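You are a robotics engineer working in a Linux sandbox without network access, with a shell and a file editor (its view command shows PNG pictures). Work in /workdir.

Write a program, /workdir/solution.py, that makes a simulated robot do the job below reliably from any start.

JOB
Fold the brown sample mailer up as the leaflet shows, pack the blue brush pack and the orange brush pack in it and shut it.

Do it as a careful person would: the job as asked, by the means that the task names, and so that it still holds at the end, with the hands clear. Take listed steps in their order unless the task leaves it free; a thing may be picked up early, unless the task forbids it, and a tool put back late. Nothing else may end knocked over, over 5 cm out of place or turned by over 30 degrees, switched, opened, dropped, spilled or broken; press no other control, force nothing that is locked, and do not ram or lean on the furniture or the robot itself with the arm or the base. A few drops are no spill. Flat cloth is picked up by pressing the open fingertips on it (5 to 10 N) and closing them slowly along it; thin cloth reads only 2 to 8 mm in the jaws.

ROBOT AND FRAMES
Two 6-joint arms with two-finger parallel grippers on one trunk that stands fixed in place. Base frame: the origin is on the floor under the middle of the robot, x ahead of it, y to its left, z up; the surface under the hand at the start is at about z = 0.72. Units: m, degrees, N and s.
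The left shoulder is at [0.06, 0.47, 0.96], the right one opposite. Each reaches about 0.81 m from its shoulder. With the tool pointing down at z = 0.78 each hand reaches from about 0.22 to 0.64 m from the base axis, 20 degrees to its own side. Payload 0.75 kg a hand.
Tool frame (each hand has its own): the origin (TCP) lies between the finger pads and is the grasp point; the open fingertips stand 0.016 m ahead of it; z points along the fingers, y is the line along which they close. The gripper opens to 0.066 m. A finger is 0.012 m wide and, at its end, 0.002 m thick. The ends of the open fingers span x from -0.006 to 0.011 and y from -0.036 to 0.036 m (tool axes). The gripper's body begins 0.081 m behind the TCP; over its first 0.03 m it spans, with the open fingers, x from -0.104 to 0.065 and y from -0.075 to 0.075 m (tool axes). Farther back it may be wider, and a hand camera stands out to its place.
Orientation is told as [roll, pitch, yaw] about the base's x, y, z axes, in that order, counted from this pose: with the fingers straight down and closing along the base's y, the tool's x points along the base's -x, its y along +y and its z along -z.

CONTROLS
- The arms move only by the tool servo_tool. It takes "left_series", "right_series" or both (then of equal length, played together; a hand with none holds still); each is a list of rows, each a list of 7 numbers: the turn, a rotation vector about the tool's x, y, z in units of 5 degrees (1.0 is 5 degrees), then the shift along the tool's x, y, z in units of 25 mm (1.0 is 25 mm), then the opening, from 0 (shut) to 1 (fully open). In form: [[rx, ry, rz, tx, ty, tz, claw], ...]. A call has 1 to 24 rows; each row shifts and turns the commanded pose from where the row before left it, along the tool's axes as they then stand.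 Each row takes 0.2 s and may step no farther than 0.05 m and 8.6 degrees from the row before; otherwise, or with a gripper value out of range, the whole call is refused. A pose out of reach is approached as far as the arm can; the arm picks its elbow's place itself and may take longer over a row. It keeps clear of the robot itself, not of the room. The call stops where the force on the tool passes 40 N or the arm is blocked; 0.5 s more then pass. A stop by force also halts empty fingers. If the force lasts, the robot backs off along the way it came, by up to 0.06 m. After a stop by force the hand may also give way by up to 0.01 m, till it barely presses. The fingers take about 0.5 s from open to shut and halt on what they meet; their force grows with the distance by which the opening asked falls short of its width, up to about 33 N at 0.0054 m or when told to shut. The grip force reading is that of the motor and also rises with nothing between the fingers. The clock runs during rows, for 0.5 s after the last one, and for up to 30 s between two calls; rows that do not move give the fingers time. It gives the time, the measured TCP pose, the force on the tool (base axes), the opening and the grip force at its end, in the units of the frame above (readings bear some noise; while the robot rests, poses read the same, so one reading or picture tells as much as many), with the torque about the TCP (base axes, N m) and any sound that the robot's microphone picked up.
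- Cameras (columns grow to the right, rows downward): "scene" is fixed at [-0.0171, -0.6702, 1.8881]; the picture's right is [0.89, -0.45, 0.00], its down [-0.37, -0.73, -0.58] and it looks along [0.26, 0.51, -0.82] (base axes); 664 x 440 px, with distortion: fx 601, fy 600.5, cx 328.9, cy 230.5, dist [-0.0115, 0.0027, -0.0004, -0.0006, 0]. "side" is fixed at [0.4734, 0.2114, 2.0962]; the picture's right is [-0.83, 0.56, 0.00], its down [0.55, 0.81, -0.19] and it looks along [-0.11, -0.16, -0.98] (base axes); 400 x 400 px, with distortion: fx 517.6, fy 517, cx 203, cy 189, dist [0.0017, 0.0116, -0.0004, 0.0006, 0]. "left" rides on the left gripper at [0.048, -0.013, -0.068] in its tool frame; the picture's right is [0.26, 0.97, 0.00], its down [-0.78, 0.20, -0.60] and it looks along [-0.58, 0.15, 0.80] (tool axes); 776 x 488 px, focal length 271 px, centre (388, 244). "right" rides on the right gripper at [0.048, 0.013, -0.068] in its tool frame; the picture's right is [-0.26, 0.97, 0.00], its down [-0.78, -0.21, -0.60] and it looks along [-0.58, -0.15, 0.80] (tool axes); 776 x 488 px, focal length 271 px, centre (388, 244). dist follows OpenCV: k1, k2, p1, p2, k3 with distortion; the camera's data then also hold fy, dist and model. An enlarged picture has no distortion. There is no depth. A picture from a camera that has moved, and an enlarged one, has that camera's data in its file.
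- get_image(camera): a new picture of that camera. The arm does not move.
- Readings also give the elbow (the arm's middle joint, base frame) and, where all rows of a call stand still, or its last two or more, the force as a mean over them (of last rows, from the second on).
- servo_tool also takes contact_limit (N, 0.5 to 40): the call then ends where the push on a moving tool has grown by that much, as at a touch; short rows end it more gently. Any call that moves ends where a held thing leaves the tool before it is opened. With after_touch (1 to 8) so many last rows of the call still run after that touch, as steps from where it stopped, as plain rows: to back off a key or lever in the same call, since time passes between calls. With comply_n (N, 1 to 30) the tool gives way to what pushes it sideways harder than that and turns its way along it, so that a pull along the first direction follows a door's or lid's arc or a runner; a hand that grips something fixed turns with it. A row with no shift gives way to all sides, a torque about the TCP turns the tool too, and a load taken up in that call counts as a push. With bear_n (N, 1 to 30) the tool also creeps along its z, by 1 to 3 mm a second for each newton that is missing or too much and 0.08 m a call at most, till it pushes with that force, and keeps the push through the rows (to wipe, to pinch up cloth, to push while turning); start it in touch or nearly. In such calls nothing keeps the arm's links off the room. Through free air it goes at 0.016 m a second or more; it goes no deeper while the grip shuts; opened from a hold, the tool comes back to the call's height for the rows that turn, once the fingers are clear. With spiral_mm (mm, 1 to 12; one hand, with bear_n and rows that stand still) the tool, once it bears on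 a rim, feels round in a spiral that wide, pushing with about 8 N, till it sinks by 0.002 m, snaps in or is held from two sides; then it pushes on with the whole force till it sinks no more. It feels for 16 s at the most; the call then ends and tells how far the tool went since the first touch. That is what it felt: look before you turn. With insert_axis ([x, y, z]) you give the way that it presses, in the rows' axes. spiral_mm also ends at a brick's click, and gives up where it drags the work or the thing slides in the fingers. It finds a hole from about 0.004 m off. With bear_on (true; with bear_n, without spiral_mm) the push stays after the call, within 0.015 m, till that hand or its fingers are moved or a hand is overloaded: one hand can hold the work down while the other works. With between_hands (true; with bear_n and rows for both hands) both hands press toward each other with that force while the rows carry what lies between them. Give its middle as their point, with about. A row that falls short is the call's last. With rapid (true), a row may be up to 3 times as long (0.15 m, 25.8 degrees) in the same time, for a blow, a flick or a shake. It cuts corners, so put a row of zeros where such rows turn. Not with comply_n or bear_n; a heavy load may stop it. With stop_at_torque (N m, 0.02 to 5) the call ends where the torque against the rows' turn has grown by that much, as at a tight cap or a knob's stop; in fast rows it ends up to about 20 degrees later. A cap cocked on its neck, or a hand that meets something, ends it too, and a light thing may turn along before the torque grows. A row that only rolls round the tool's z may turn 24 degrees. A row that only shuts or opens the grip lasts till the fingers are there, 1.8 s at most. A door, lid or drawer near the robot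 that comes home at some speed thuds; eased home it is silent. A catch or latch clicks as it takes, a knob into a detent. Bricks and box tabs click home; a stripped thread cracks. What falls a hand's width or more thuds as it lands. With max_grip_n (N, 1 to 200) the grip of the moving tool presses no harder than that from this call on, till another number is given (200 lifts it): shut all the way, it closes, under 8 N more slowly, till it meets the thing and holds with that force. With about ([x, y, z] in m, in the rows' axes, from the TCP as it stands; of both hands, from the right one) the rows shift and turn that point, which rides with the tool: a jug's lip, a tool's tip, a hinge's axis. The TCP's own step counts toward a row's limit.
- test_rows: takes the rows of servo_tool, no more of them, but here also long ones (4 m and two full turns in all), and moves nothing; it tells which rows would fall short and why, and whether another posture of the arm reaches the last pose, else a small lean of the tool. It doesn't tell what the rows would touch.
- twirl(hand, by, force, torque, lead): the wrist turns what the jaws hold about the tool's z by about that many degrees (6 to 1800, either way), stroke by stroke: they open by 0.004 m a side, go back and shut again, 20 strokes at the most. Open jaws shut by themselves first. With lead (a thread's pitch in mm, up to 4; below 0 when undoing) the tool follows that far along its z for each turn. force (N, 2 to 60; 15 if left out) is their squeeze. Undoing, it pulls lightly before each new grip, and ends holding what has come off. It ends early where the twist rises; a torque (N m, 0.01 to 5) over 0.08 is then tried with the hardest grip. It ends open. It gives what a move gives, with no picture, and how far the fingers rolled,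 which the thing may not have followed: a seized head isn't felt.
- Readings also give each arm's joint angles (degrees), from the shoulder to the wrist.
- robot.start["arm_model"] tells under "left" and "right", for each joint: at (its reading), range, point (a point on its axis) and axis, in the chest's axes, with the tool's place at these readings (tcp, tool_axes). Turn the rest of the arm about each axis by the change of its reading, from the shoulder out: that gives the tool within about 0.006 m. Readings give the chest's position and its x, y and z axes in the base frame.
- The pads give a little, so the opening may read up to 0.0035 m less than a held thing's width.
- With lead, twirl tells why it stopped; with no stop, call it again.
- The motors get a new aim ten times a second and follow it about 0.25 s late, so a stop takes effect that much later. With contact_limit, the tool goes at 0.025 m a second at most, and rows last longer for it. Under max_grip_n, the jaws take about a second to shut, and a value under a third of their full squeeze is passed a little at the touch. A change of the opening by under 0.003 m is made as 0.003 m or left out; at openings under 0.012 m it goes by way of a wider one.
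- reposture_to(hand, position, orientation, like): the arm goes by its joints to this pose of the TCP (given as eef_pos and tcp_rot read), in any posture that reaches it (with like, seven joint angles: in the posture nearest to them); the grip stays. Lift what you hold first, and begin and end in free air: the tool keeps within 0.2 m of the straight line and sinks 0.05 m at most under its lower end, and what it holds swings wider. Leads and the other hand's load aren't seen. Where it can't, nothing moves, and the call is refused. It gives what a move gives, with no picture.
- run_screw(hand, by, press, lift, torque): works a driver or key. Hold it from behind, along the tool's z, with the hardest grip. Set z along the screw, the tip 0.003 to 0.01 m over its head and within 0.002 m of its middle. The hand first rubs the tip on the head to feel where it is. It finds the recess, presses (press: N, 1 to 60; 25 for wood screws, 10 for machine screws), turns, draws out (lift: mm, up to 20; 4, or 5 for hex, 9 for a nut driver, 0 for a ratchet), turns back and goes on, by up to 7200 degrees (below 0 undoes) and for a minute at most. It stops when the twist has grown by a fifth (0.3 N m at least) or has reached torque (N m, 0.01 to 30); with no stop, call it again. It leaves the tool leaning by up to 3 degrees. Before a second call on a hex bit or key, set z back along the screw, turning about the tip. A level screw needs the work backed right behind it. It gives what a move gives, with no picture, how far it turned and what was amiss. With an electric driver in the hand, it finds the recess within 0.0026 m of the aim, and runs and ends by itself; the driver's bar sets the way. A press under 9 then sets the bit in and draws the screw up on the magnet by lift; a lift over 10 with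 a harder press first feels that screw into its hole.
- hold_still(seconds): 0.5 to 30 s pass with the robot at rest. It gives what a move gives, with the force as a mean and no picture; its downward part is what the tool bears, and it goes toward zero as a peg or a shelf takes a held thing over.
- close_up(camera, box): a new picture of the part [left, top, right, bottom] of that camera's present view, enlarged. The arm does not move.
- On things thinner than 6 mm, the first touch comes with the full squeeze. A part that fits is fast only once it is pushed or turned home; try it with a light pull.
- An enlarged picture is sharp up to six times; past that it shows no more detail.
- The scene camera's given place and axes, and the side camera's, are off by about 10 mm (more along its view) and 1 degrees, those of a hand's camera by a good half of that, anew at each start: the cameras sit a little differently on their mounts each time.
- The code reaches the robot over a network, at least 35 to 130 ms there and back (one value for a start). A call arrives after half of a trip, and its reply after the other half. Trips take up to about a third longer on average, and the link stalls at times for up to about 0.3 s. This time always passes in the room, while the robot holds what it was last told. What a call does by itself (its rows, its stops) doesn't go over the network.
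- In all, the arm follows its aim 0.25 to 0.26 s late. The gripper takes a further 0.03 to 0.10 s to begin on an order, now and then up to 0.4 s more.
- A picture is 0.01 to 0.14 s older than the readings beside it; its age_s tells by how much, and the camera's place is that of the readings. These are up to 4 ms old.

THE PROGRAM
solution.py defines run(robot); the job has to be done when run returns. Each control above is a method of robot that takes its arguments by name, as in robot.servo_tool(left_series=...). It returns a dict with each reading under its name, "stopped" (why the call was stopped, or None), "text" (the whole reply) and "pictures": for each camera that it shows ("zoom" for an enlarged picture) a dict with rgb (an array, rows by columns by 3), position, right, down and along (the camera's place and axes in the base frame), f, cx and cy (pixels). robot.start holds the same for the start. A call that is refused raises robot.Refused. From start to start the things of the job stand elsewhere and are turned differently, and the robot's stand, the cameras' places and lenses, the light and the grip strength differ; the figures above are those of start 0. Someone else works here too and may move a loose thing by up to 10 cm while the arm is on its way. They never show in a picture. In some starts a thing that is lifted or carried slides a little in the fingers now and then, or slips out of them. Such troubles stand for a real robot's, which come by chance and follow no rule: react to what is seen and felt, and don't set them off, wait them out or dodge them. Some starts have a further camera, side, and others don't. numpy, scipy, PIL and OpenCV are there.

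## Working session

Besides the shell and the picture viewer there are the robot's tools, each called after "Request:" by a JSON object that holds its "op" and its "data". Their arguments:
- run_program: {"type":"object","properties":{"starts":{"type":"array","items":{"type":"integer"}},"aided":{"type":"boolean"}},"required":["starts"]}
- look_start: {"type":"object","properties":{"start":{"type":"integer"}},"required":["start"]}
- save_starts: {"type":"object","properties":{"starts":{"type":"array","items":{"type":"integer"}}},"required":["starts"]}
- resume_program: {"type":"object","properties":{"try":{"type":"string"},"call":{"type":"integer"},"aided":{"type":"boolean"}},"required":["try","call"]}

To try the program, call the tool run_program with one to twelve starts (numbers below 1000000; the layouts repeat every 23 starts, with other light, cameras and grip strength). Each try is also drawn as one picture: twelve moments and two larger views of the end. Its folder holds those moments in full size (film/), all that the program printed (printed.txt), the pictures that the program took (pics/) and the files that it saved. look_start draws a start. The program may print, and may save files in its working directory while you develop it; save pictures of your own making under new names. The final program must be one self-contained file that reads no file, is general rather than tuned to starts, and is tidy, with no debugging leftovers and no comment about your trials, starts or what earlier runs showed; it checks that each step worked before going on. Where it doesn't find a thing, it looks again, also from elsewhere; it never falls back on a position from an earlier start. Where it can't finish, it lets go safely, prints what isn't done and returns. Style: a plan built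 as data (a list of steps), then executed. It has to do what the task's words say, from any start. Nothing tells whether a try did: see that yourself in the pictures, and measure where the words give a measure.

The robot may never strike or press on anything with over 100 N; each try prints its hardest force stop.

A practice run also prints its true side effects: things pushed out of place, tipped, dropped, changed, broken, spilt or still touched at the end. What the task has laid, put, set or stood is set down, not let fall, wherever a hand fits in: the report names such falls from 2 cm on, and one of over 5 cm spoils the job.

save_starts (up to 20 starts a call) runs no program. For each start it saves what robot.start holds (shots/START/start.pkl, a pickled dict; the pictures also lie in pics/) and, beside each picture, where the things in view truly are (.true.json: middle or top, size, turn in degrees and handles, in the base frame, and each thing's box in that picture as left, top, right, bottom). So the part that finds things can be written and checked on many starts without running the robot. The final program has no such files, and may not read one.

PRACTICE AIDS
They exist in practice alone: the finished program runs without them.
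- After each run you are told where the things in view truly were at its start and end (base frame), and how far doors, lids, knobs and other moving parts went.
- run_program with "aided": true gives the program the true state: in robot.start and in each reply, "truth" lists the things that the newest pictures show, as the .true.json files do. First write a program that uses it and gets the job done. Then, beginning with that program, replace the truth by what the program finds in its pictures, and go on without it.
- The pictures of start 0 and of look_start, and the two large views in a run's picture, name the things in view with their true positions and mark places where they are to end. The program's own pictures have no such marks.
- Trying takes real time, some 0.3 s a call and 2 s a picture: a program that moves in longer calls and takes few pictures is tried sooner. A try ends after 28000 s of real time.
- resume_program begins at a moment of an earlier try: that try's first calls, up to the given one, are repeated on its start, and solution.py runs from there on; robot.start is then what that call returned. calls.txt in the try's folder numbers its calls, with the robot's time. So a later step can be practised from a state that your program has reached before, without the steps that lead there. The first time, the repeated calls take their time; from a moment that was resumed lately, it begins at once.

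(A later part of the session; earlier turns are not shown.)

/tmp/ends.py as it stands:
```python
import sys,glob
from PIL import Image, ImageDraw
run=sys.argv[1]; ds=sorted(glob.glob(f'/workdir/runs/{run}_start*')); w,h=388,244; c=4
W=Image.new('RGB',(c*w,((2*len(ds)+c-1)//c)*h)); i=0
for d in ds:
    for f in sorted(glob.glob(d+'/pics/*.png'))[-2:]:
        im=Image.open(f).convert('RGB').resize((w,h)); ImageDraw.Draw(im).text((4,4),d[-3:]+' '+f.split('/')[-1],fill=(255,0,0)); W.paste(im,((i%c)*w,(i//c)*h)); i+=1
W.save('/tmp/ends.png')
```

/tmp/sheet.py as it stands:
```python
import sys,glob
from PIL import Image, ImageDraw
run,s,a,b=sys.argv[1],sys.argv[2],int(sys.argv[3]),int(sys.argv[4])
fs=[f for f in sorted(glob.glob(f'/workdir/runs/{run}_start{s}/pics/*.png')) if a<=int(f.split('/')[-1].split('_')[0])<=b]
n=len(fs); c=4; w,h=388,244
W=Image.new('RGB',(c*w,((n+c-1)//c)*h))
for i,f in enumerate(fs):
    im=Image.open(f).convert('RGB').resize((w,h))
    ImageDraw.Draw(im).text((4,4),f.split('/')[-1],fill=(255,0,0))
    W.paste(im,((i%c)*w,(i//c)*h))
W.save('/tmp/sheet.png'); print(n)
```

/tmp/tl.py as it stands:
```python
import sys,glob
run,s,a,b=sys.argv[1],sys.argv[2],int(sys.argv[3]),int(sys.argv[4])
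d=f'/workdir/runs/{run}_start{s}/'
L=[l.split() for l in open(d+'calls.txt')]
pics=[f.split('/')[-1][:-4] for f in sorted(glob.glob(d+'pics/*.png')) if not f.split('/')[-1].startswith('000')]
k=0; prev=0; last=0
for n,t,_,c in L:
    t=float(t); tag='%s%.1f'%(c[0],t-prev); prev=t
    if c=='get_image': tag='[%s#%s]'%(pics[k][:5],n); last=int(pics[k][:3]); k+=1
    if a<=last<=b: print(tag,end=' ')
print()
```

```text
truly, parts that move: brown sample mailer front wall turns from 90 (shut) to 0 (open) degrees: 0 at the start, 0 to 124.7 on the way, 89.2 at the end; brown sample mailer left front ear turns from 90 (shut) to 0 (open) degrees: -0 at the start, -0 to 161.5 on the way, 89.4 at the end; brown sample mailer left outer wall turns from 90 (shut) to 0 (open) degrees: -0 at the start, -0.6 to 90.5 on the way, 89.6 at the end; brown sample mailer back wall turns from 90 (shut) to 0 (open) degrees: -0 at the start, -0.1 to 147.6 on the way, 91.2 at the end; brown sample mailer left wall top turns from 90 (shut) to 0 (open) degrees: -0 at the start, -0.1 to 98.3 on the way, 82.3 at the end; brown sample mailer right front ear turns from 90 (shut) to 0 (open) degrees: -0 at the start, -0 to 155.6 on the way, 89.4 at the end; brown sample mailer left back ear turns from 90 (shut) to 0 (open) degrees: 0 at the start, -27.8 to 158.4 on the way, 89.5 at the end; brown sample mailer right outer wall turns from 90 (shut) to 0 (open) degrees: -0 at the start, -1.1 to 90.4 on the way, 89.6 at the end
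find the mailer and the tray
fold the front wall up
lift a back ear
raise the back wall
crease the back wall
bring the mailer near
turn the right back ear in
turn the left back ear in
turn the left front ear in
shift the mailer for its right side
turn the right front ear in
raise the right outer wall
draw the mailer near
raise the left outer wall
roll the left wall in
roll the right wall in
make room for packing
pack the blue brush pack
push the blue brush pack to the back
  not yet
pack the orange brush pack
fold the tuck flap
fold the right wing
fold the left wing
shut the lid
The mailer is packed and shut.

start 177: the program ran to its end; ended at 1282 s after 606 calls; force stops 0; side effects: none; picture: runs/065_start177/film.png
truly, at the start (base frame, m): brown sample mailer middle [0.339, 0.137, 0.721], turned -74.0 degrees; blue brush pack middle [0.437, -0.273, 0.733], turned -127.0 degrees; brown sample mailer inside top [0.343, 0.138, 0.723], turned -74.0 degrees; orange brush pack middle [0.373, -0.225, 0.733], turned -127.0 degrees; brown sample mailer back wall middle [0.419, 0.16, 0.721], turned to -0.0 degrees (shut 90.0, open 0.0); brown sample mailer right back ear middle [0.449, 0.052, 0.721], turned to 0.0 degrees (shut 90.0, open 0.0); brown sample mailer lid middle [0.497, 0.183, 0.721], turned to -0.0 degrees (shut 90.0, open 0.0); brown sample mailer right outer wall middle [0.374, 0.017, 0.721], turned to -0.0 degrees (shut 90.0, open 0.0); brown sample mailer left back ear middle [0.386, 0.268, 0.721], turned to 0.0 degrees (shut 90.0, open 0.0); brown sample mailer right lid wing middle [0.526, 0.082, 0.721], turned to 0.0 degrees (shut 90.0, open 0.0); brown sample mailer front wall middle [0.26, 0.114, 0.721], turned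 to 0.0 degrees (shut 90.0, open 0.0); brown sample mailer left outer wall middle [0.305, 0.257, 0.721], turned to -0.0 degrees (shut 90.0, open 0.0); brown sample mailer right wall top middle [0.384, -0.016, 0.721], turned to -0.0 degrees (shut 90.0, open 0.0); brown sample mailer left lid wing middle [0.468, 0.284, 0.721], turned to 0.0 degrees (shut 90.0, open 0.0); brown sample mailer right front ear middle [0.292, 0.006, 0.721], turned to -0.0 degrees (shut 90.0, open 0.0); brown sample mailer left wall top middle [0.295, 0.291, 0.721], turned to -0.0 degrees (shut 90.0, open 0.0)
truly, at the end (base frame, m): brown sample mailer middle [0.349, 0.153, 0.721], turned -85.0 degrees; blue brush pack middle [0.379, 0.157, 0.732], turned -85.0 degrees; brown sample mailer inside top [0.353, 0.154, 0.723], turned -85.0 degrees; orange brush pack middle [0.341, 0.157, 0.74], turned -85.0 degrees; brown sample mailer left wall top middle [0.341, 0.243, 0.785], turned to 79.8 degrees (shut 90.0, open 0.0); black sample tray middle [0.405, -0.249, 0.724], turned 143.0 degrees; brown sample mailer left front ear middle [0.312, 0.241, 0.752], turned to 89.5 degrees (shut 90.0, open 0.0); brown sample mailer left outer wall middle [0.34, 0.247, 0.753], turned to 89.6 degrees (shut 90.0, open 0.0); brown sample mailer left lid wing middle [0.343, 0.234, 0.759], turned to 94.3 degrees (shut 90.0, open 0.0); brown sample mailer left inner wall middle [0.341, 0.24, 0.755], turned to 99.4 degrees (shut 90.0, open 0.0); brown sample mailer left back ear middle [0.369, 0.246, 0.751], turned to 89.5 degrees (shut 90.0, open 0.0); brown sample mailer lid middle [0.349, 0.154, 0.782], turned to 91.5 degrees (shut 90.0, open 0.0); brown sample mailer front wall middle [0.297, 0.149, 0.753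], turned to 89.2 degrees (shut 90.0, open 0.0); brown sample mailer tuck flap middle [0.3, 0.149, 0.752], turned to 88.1 degrees (shut 90.0, open 0.0); blue work t-shirt middle [0.454, 0.653, 0.774], its own corners (two of the hem, then the upper outer ends) [[0.493, 0.732, 0.722], [0.453, 0.688, 0.721], [0.401, 0.737, 0.746], [0.437, 0.73, 0.721]], the middle of its top edge [0.447, 0.637, 0.813], 10% lying open; brown sample mailer back wall middle [0.399, 0.158, 0.753], turned to 91.2 degrees (shut 90.0, open 0.0)
truly, parts that move: brown sample mailer back wall turns from 90 (shut) to 0 (open) degrees: -0 at the start, -0.1 to 145.3 on the way, 91.2 at the end; brown sample mailer right back ear turns from 90 (shut) to 0 (open) degrees: 0 at the start, -20.4 to 156.8 on the way, 89.5 at the end; brown sample mailer lid turns from 90 (shut) to 0 (open) degrees: -0 at the start, -5.8 to 91.5 on the way, 91.5 at the end; brown sample mailer right outer wall turns from 90 (shut) to 0 (open) degrees: -0 at the start, -2.2 to 90.7 on the way, 89.6 at the end; brown sample mailer left back ear turns from 90 (shut) to 0 (open) degrees: 0 at the start, -21.6 to 161.7 on the way, 89.5 at the end; brown sample mailer right lid wing turns from 90 (shut) to 0 (open) degrees: 0 at the start, 0 to 164.7 on the way, 95.8 at the end; brown sample mailer front wall turns from 90 (shut) to 0 (open) degrees: 0 at the start, 0 to 139.3 on the way, 89.2 at the end; brown sample mailer left outer wall turns from 90 (shut) to 0 (open) degrees: -0 at the start, -2.7 to 90.4 on the way, 89.6 at the end
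find the mailer and the tray
fold the front wall up
lift a back ear
raise the back wall
crease the back wall
bring the mailer near
turn the right back ear in
turn the left back ear in
turn the left front ear in
shift the mailer for its right side
turn the right front ear in
raise the right outer wall
draw the mailer near
raise the left outer wall
roll the left wall in
roll the right wall in
make room for packing
pack the blue brush pack
push the blue brush pack to the back
pack the orange brush pack
fold the tuck flap
fold the right wing
fold the left wing
shut the lid
The mailer is packed and shut.

start 183: the program ran to its end; ended at 1470 s after 657 calls; force stops 0; side effects: none; picture: runs/065_start183/film.png
truly, at the start (base frame, m): brown sample mailer middle [0.376, 0.265, 0.721], turned -95.0 degrees; blue brush pack middle [0.438, -0.039, 0.733], turned -12.0 degrees; brown sample mailer inside top [0.38, 0.265, 0.723], turned -95.0 degrees; orange brush pack middle [0.422, -0.117, 0.733], turned -12.0 degrees; brown sample mailer left back ear middle [0.466, 0.371, 0.721], turned to 0.0 degrees (shut 90.0, open 0.0); brown sample mailer left wall top middle [0.389, 0.425, 0.721], turned to -0.0 degrees (shut 90.0, open 0.0); brown sample mailer left outer wall middle [0.386, 0.39, 0.721], turned to -0.0 degrees (shut 90.0, open 0.0); brown sample mailer left inner wall middle [0.392, 0.459, 0.721], turned to -0.0 degrees (shut 90.0, open 0.0); brown sample mailer left lid wing middle [0.548, 0.356, 0.721], turned to 0.0 degrees (shut 90.0, open 0.0); brown sample mailer left front ear middle [0.304, 0.384, 0.721], turned to -0.0 degrees (shut 90.0, open 0.0); brown sample mailer back wall middle [0.459, 0.259, 0.721], turned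 to -0.0 degrees (shut 90.0, open 0.0); brown sample mailer lid middle [0.54, 0.252, 0.721], turned to -0.0 degrees (shut 90.0, open 0.0); brown sample mailer front wall middle [0.293, 0.272, 0.721], turned to 0.0 degrees (shut 90.0, open 0.0); brown sample mailer tuck flap middle [0.617, 0.245, 0.721], turned to -0.0 degrees (shut 90.0, open 0.0); brown sample mailer right inner wall middle [0.36, 0.072, 0.721], turned to -0.0 degrees (shut 90.0, open 0.0); brown sample mailer right back ear middle [0.448, 0.147, 0.721], turned to 0.0 degrees (shut 90.0, open 0.0)
truly, at the end (base frame, m): brown sample mailer middle [0.346, 0.148, 0.721], turned -84.0 degrees; blue brush pack middle [0.376, 0.152, 0.732], turned 97.0 degrees; brown sample mailer inside top [0.35, 0.148, 0.723], turned -84.0 degrees; orange brush pack middle [0.339, 0.15, 0.74], turned -83.0 degrees; brown sample mailer left wall top middle [0.336, 0.238, 0.785], turned to 81.6 degrees (shut 90.0, open 0.0); brown sample mailer left back ear middle [0.364, 0.241, 0.751], turned to 89.5 degrees (shut 90.0, open 0.0); brown sample mailer left lid wing middle [0.339, 0.228, 0.759], turned to 94.9 degrees (shut 90.0, open 0.0); brown sample mailer left outer wall middle [0.336, 0.241, 0.753], turned to 89.6 degrees (shut 90.0, open 0.0); brown sample mailer left inner wall middle [0.336, 0.234, 0.755], turned to 97.7 degrees (shut 90.0, open 0.0); brown sample mailer left front ear middle [0.307, 0.234, 0.752], turned to 89.5 degrees (shut 90.0, open 0.0); brown sample mailer lid middle [0.346, 0.148, 0.782], turned to 91.5 degrees (shut 90.0, open 0.0); brown sample mailer back wall middle [0.397, 0.154, 0.753], turned to 91.2 degrees (shut 90.0, open 0.0); brown sample mailer tuck flap middle [0.298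, 0.142, 0.752], turned to 88.1 degrees (shut 90.0, open 0.0); brown sample mailer front wall middle [0.295, 0.142, 0.753], turned to 89.2 degrees (shut 90.0, open 0.0); brown sample mailer right wall top middle [0.356, 0.058, 0.785], turned to 83.1 degrees (shut 90.0, open 0.0); brown sample mailer right lid wing middle [0.357, 0.07, 0.759], turned to 97.2 degrees (shut 90.0, open 0.0)
truly, parts that move: brown sample mailer left back ear turns from 90 (shut) to 0 (open) degrees: 0 at the start, -21.9 to 156.7 on the way, 89.5 at the end; brown sample mailer left wall top turns from 90 (shut) to 0 (open) degrees: -0 at the start, -0 to 97.9 on the way, 81.6 at the end; brown sample mailer left outer wall turns from 90 (shut) to 0 (open) degrees: -0 at the start, -1.7 to 90.4 on the way, 89.6 at the end; brown sample mailer left inner wall turns from 90 (shut) to 0 (open) degrees: -0 at the start, -0 to 111 on the way, 97.7 at the end; brown sample mailer left lid wing turns from 90 (shut) to 0 (open) degrees: 0 at the start, -3.6 to 161.9 on the way, 94.9 at the end; brown sample mailer left front ear turns from 90 (shut) to 0 (open) degrees: -0 at the start, -0 to 154.8 on the way, 89.5 at the end; brown sample mailer back wall turns from 90 (shut) to 0 (open) degrees: -0 at the start, -0.1 to 145.3 on the way, 91.2 at the end; brown sample mailer lid turns from 90 (shut) to 0 (open) degrees: -0 at the start, -5 to 91.5 on the way, 91.5 at the end
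find the mailer and the tray
fold the front wall up
lift a back ear
raise the back wall
crease the back wall
bring the mailer near
turn the right back ear in
  stopped: out of reach
  while backing off: out of reach
  stopped: out of reach
  while backing off: out of reach
  while backing off: out of reach
turn the left back ear in
turn the left front ear in
shift the mailer for its right side
turn the right front ear in
raise the right outer wall
draw the mailer near
raise the left outer wall
roll the left wall in
roll the right wall in
make room for packing
pack the blue brush pack
push the blue brush pack to the back
pack the orange brush pack
fold the tuck flap
fold the right wing
fold the left wing
shut the lid
The mailer is packed and shut.
```

```bash
cd /workdir; python3 /tmp/ends.py 065; python3 /tmp/tl.py 065 168 190 560 | fold -w 250; cmp solution.py dev/final_064.py && echo same
```

```text
[213_l#175] r4.0 r2.7 r2.7 [219_l#179] r12.9 r1.2 [222_l#182] r9.4 r1.7 r1.1 s1.4 s1.5 s2.4 s2.4 s4.2 s2.8 s2.2 s1.3 s1.2 s1.2 s1.1 h5.6 s4.0 s3.0 r5.4 r1.0 s1.3 [245_l#203] r5.7 [248_l#205] s8.0 r1.6 r2.4 [252_l#209] r6.7 r4.1 r1.9 [256_l#213] s1.7 
s2.2 s1.6 s2.5 s1.2 r3.1 s1.5 [265_r#221] r5.4 [267_r#223] r9.9 s3.5 s1.1 r2.8 [273_r#228] r8.4 r2.4 s1.6 s1.6 s5.4 s2.1 h4.6 s2.8 s1.6 r2.4 s1.6 [286_r#240] s3.8 s3.0 r1.7 r2.1 r1.8 [292_r#246] r8.5 r3.0 [296_r#249] s1.7 s2.4 s1.8 s1.3 s1.4 s1.8 s1.
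8 r1.7 r6.0 r1.3 s1.5 [308_l#261] r5.2 r2.6 r1.3 [313_l#265] r7.0 r1.3 r4.3 r1.0 s1.3 [319_r#271] r6.8 r3.3 r0.9 [323_r#275] s1.9 s2.4 s1.6 s1.1 s1.4 s1.7 s1.8 r1.8 r4.5 r0.9 s1.3 [336_r#287] r5.6 [338_r#289] r6.9 r3.9 r1.0 [342_l#293] r6.4 r5.7 r1.1
 [347_l#297] s1.9 s2.2 s1.6 s2.4 s1.2 r3.8 [354_r#304] r6.1 r1.5 [357_r#307] r10.2 s3.4 s1.1 r3.0 [363_r#312] s3.5 s3.0 r1.8 r2.4 [368_r#317] r6.8 r4.9 [371_r#320] s1.6 s2.2 s1.6 s1.6 s1.2 r3.3 s1.4 [380_l#328] r4.3 r4.4 [383_l#331] r11.9 [385_l#333]
 r15.8 r3.3 r1.5 s1.6 s1.8 s5.4 s2.3 h4.6 s2.4 s1.8 r3.2 s1.6 [399_l#346] r5.6 [401_l#348] r11.0 r1.0 [405_l#351] r8.9 r2.3 [408_l#354] s16.5 s3.0 r1.6 r2.8 [413_l#359] r7.6 r4.8 r1.2 [418_l#363] s1.8 s2.4 s1.6 s1.3 s1.8 s1.8 r1.8 s1.4 r3.0 r1.1 s1.3
 [430_l#375] r5.8 [432_l#377] r6.1 r1.4 r4.0 r1.1 s1.4 [438_r#383] s3.5 s1.1 s1.6 s1.8 r1.6 r3.3 [446_r#390] r5.7 r2.8 [449_r#393] r8.3 r3.0 r1.2 [453_l#397] r6.7 r2.8 [456_l#400] s1.9 s2.4 s1.6 s1.3 s1.8 s1.8 r1.8 s1.2 r4.2 r1.3 s1.6 [469_l#412] r5.
4 r1.3 r1.1 [473_l#416] r6.7 r1.6 r3.2 r1.0 [478_r#421] s4.1 s1.2 s1.6 s1.5 r1.7 r4.1 r1.2 [486_r#429] r5.2 r2.0 r1.0 [490_r#433] r6.9 r1.7 r3.3 r1.0 [496_l#438] r6.9 r4.2 r1.3 [500_l#442] s1.9 s2.2 s1.5 s2.2 s1.2 r4.8 [507_r#449] r5.0 [509_r#451] r9
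.6 r1.7 s2.2 s1.2 r3.4 [515_r#457] r6.0 [518_r#459] s9.9 s3.0 r2.0 r2.5 [523_r#464] r7.3 s1.3 [526_r#467] s2.3 s2.0 s1.1 s1.2 r2.3 s1.4 [533_l#474] r12.8 s1.6 s1.5 s5.4 s1.0 h4.6 s2.7 s1.6 r4.2 r1.2 s1.6 [546_l#486] s3.8 s2.4 r1.6 r2.4 [551_l#491] r4
.9 s1.4 [554_l#494] s2.3 s1.5 s1.2 s1.2 r2.9 s1.4 
same
```

View /tmp/ends.png

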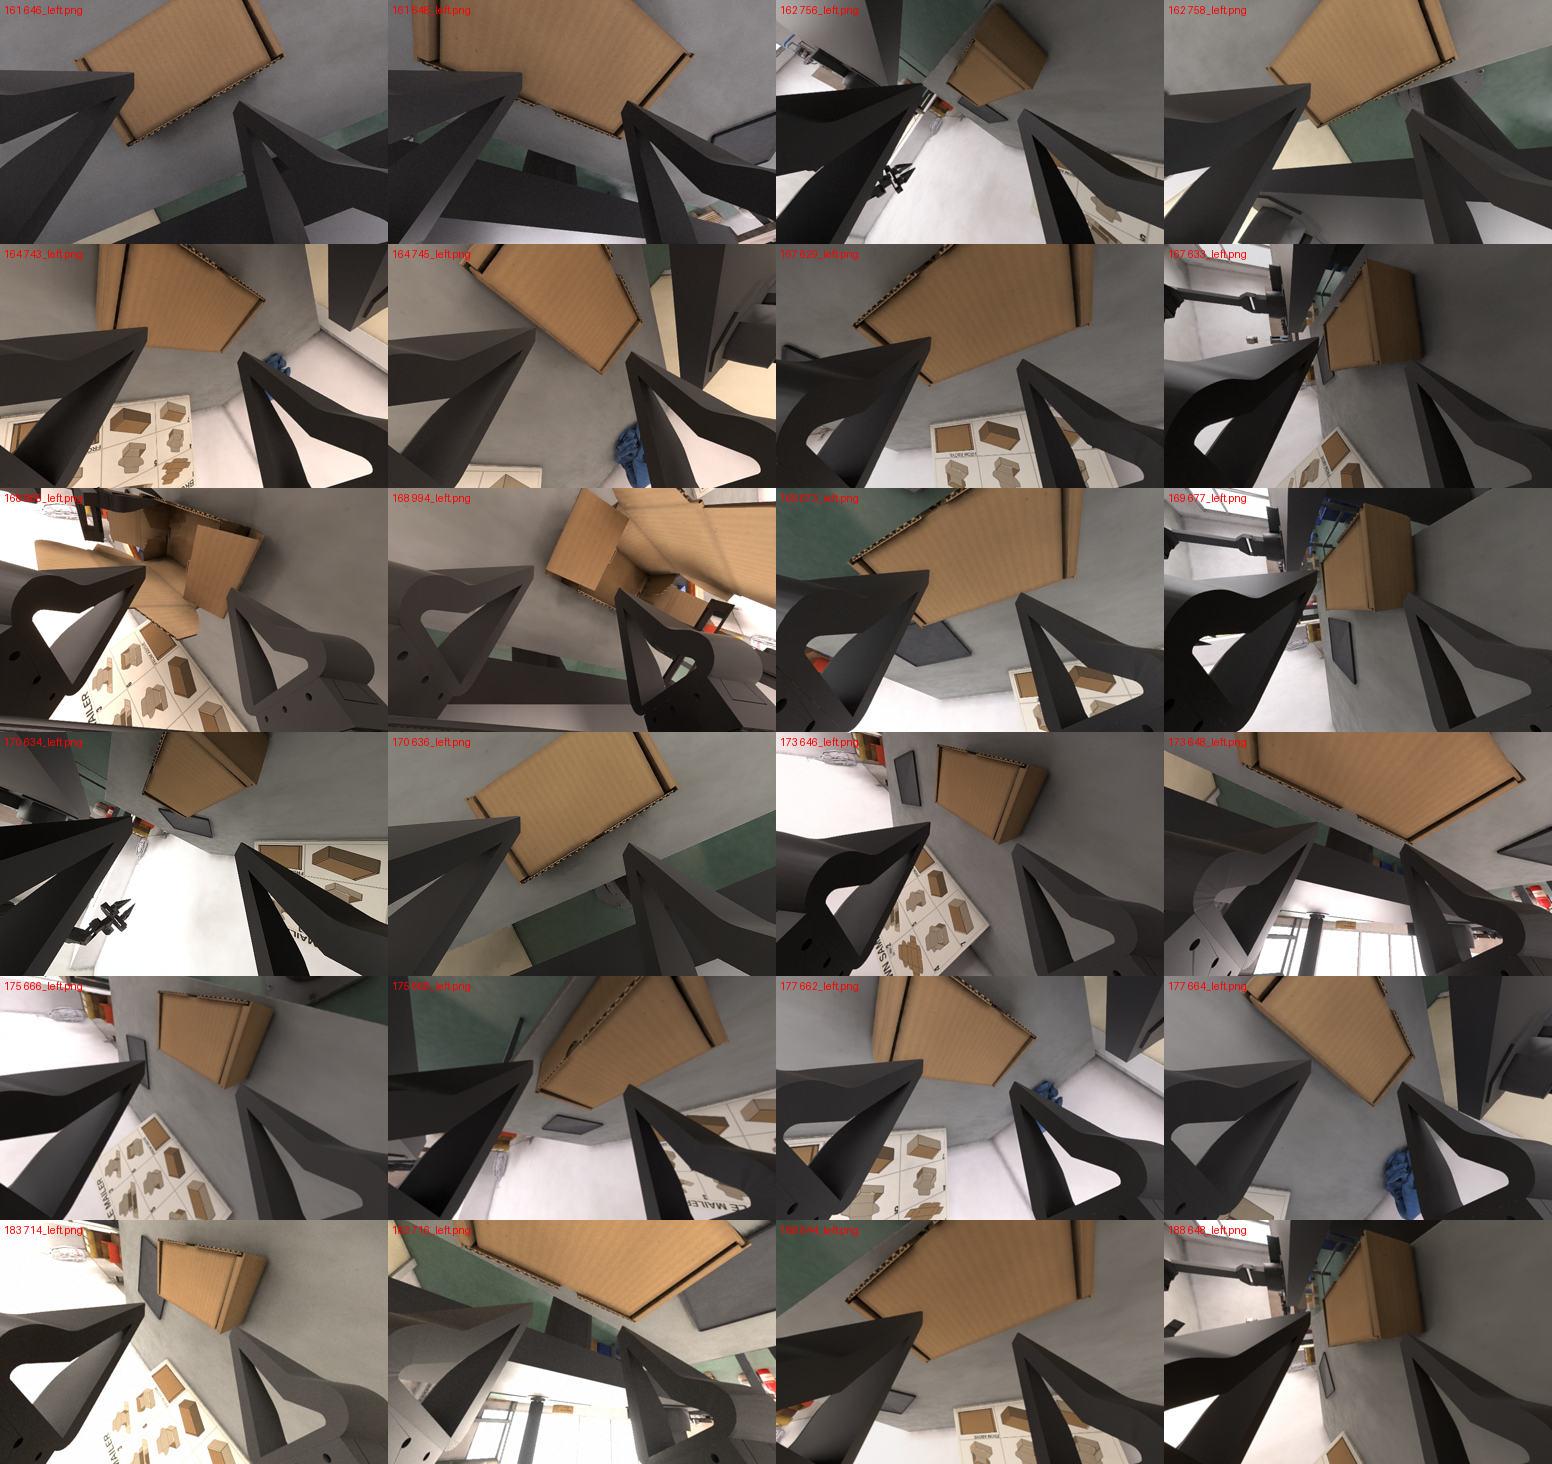

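View /workdir/runs/065_start168/film.png

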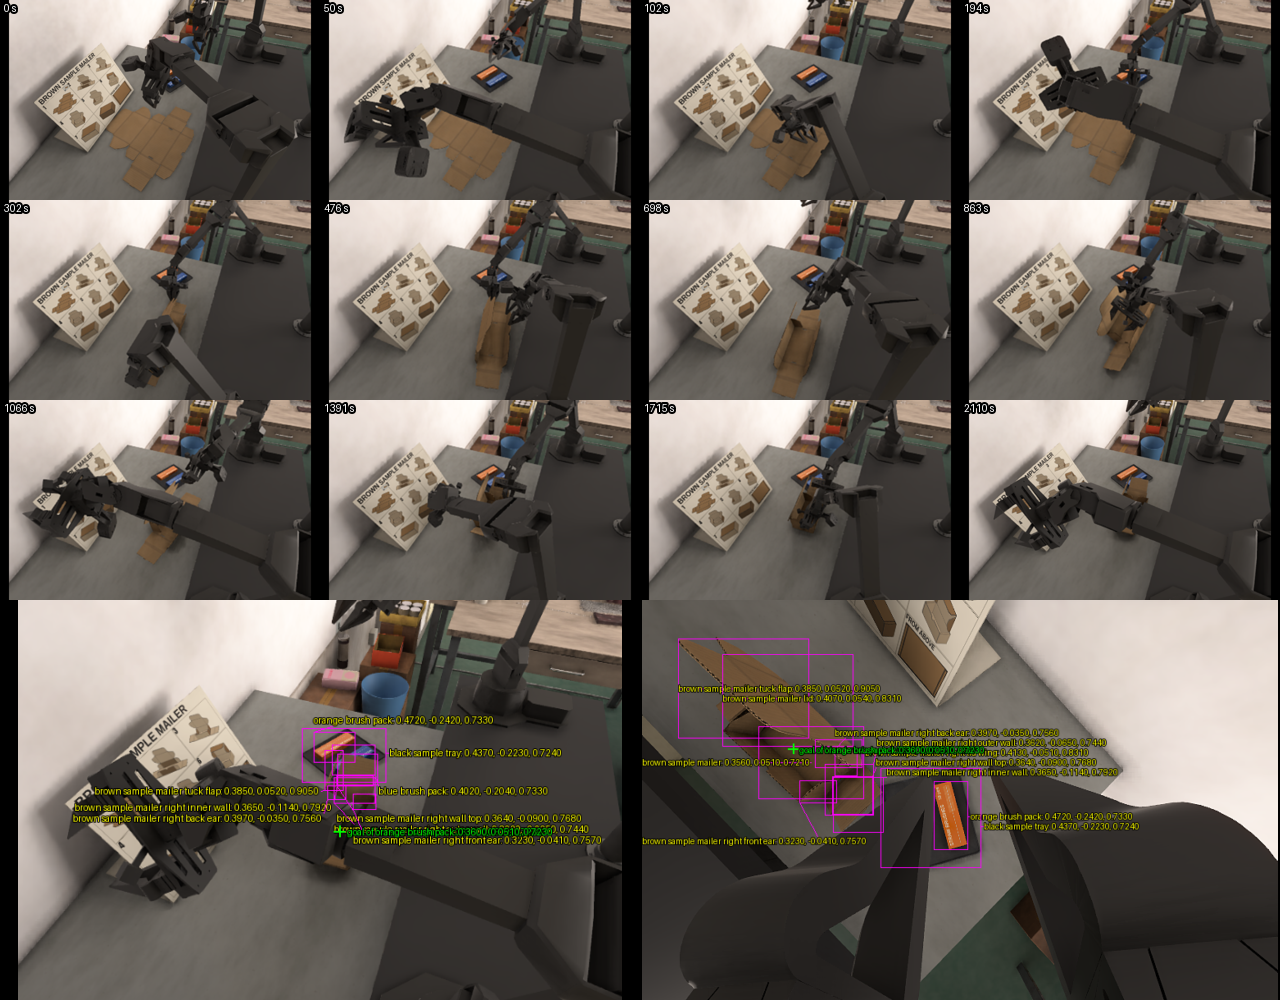

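```bash
cd /workdir; python3 /tmp/sheet.py 065 168 245 440; python3 /tmp/tl.py 065 183 200 330 | fold -w 250
```

```text
35
[201_l#167] s2.0 s2.2 s1.6 s1.4 s1.2 r3.4 s2.0 [210_r#175] r7.3 s4.6 s1.2 r3.5 [216_r#180] r8.0 r1.3 s1.6 s1.8 s5.3 s1.4 s0.8 s1.9 r1.8 s2.2 s1.8 s1.6 r2.2 r4.2 s1.4 [233_l#196] r6.1 r1.3 [237_l#199] r9.2 [239_l#201] r8.7 r2.0 [242_l#204] s1.8 s2.2 s
1.6 s1.2 s1.2 r3.7 r1.0 s1.4 [252_r#213] r6.4 r1.6 s2.2 s1.2 r3.0 r1.1 [260_r#220] r7.8 s1.6 s1.8 s1.8 s1.8 s0.9 s0.8 r1.5 s1.4 s1.9 s1.6 r2.1 r3.7 s1.4 [276_r#235] r6.9 [278_r#237] r8.3 r4.1 s1.9 [282_l#241] r6.7 r2.8 r1.3 [287_l#245] s1.7 s2.2 s1.6
 s1.5 s1.2 r3.1 r1.0 [295_r#253] r7.1 s2.2 s1.2 r4.6 r1.0 [302_r#259] r7.6 s1.6 s1.6 s4.0 h4.7 s2.8 s1.6 r4.0 r1.0 s1.6 [314_r#270] s4.1 s3.0 r2.2 r2.7 [319_r#275] r7.1 r2.8 r1.0 [323_r#279] s2.0 s2.4 s1.6 s1.3 s1.2 r3.3 s1.4 
```

View /tmp/sheet.png

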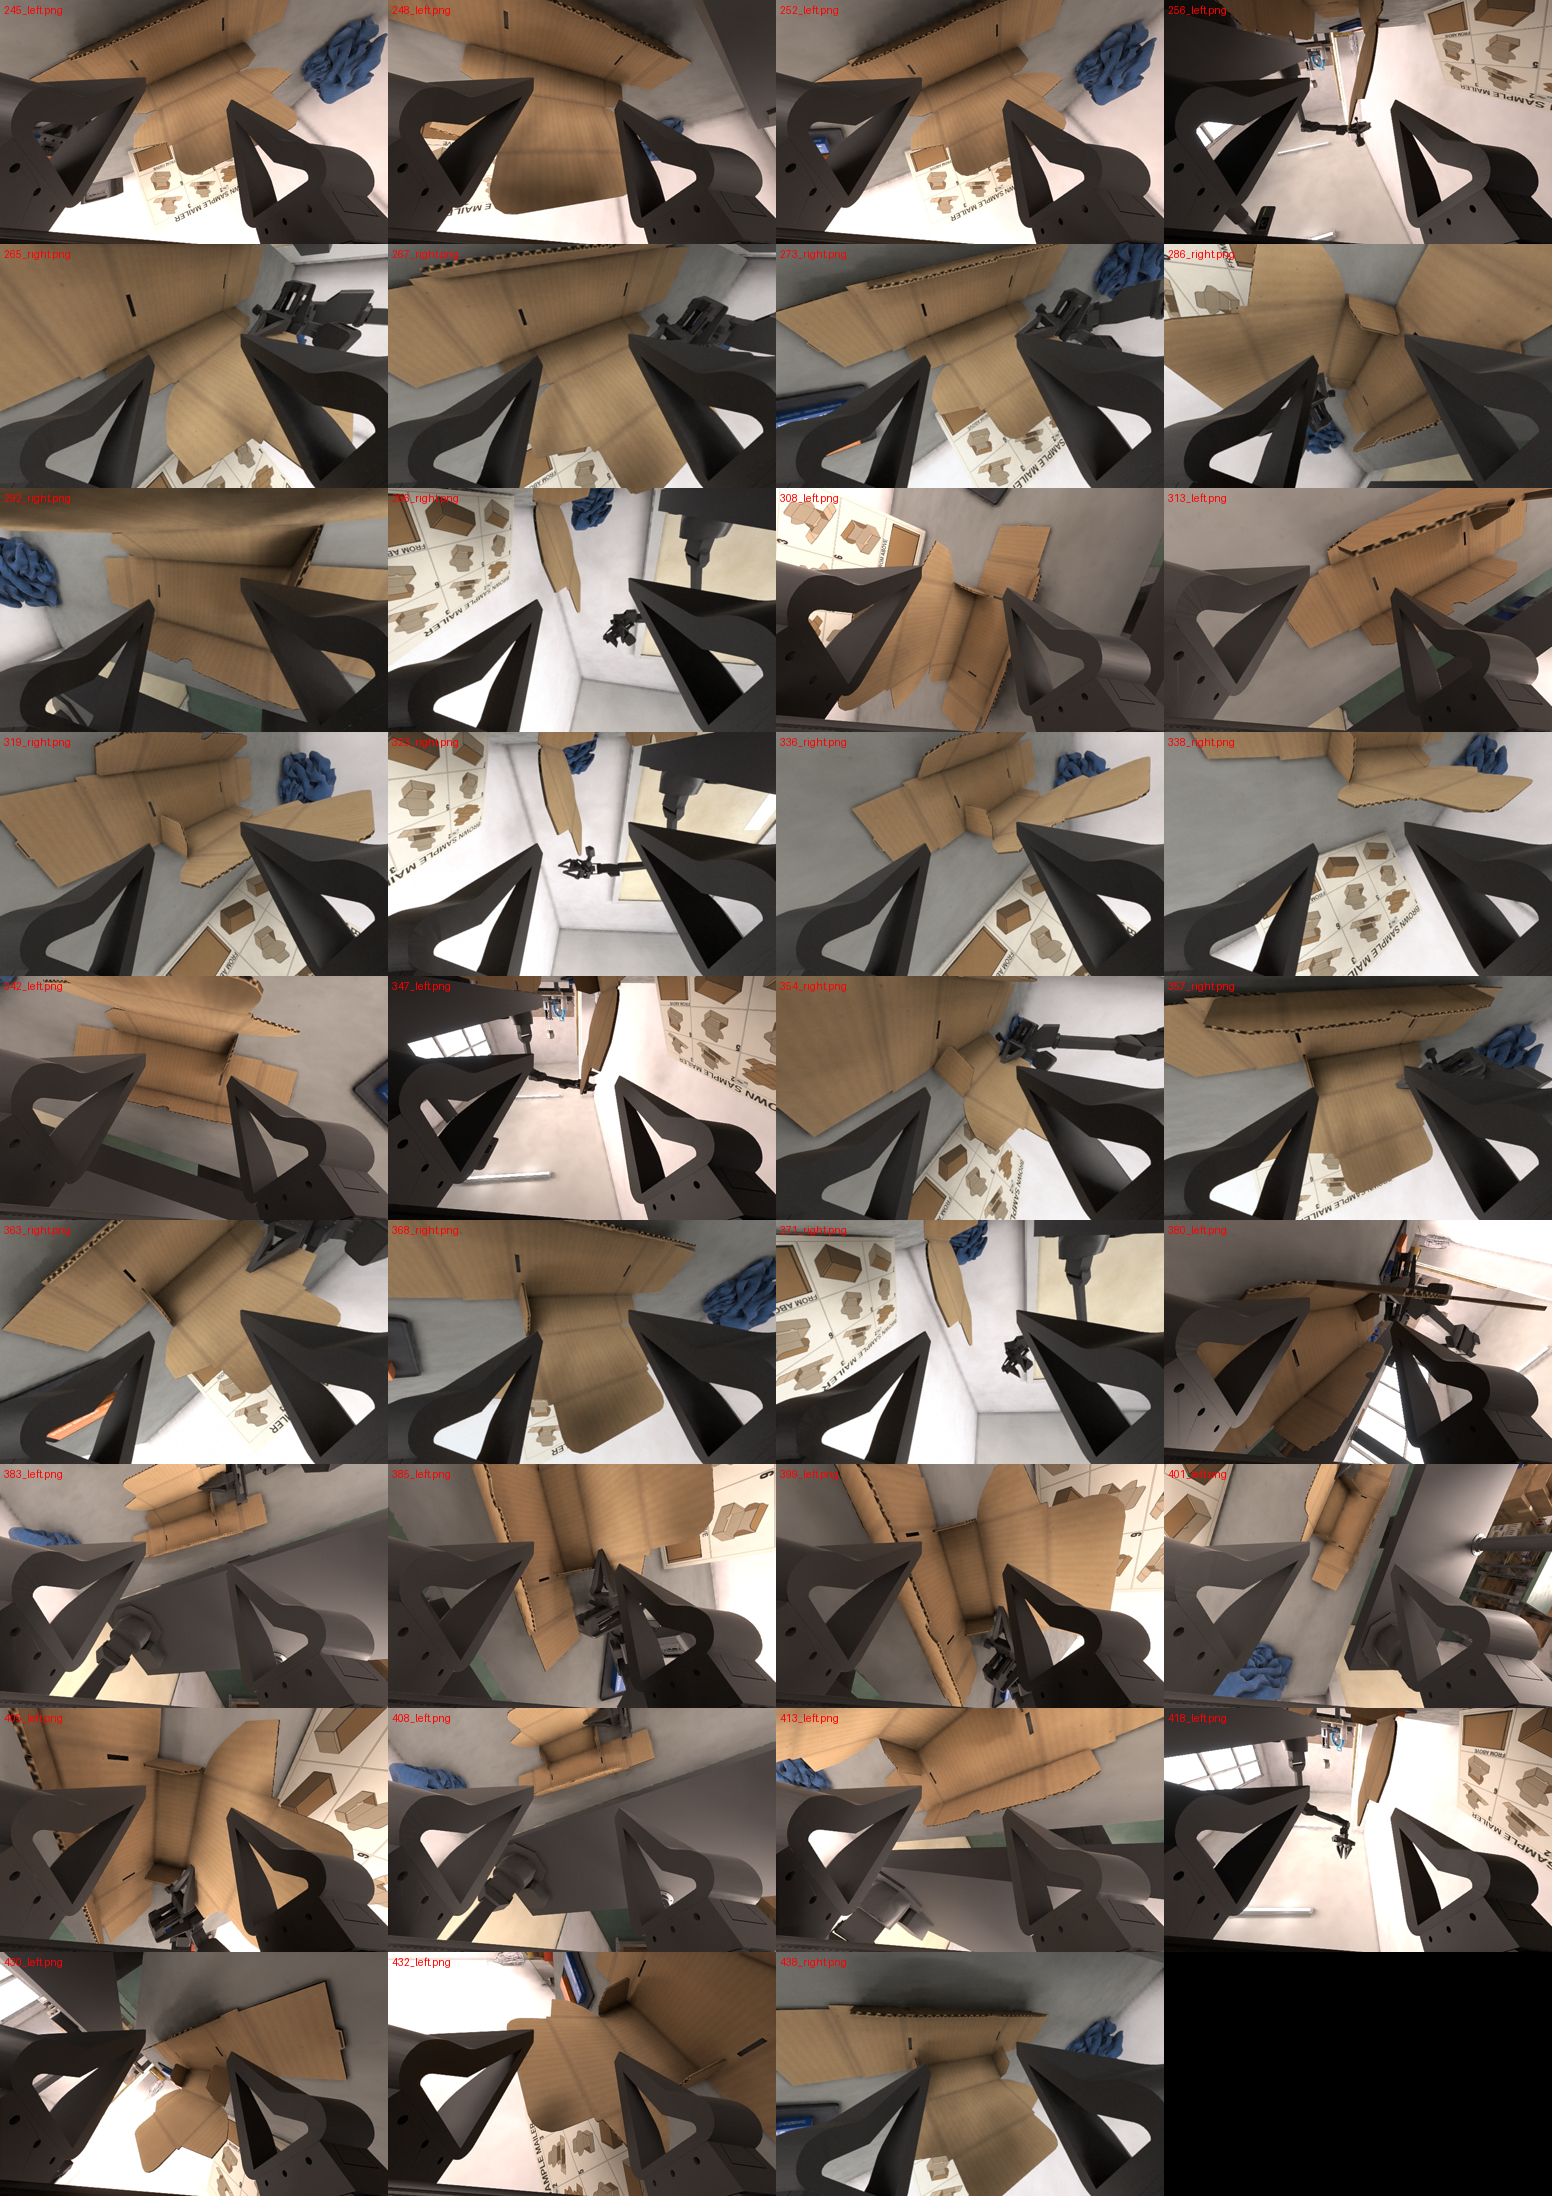

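```bash
cd /workdir; for d in runs/064_start* runs/065_start*; do cmp -s solution.py $d/solution.py || echo "differs $d"; done; python3 -c "import solution; print(len(solution.PLAN), callable(solution.run))"; grep -l "packed and shut" runs/06[45]_start*/printed.txt | wc -l; grep -c "force on the tool passed" runs/06[45]_start*/printed.txt | grep -v ":0"
```

```text
24 True
23
runs/064_start149/printed.txt:1
runs/065_start162/printed.txt:2
runs/065_start164/printed.txt:1
runs/065_start168/printed.txt:1
```

```bash
cd /workdir && cmp solution.py dev/final_064.py && echo identical && python -c "import solution; print(callable(solution.run))" && wc -l solution.py
```

```text
identical
True
3451 solution.py
```

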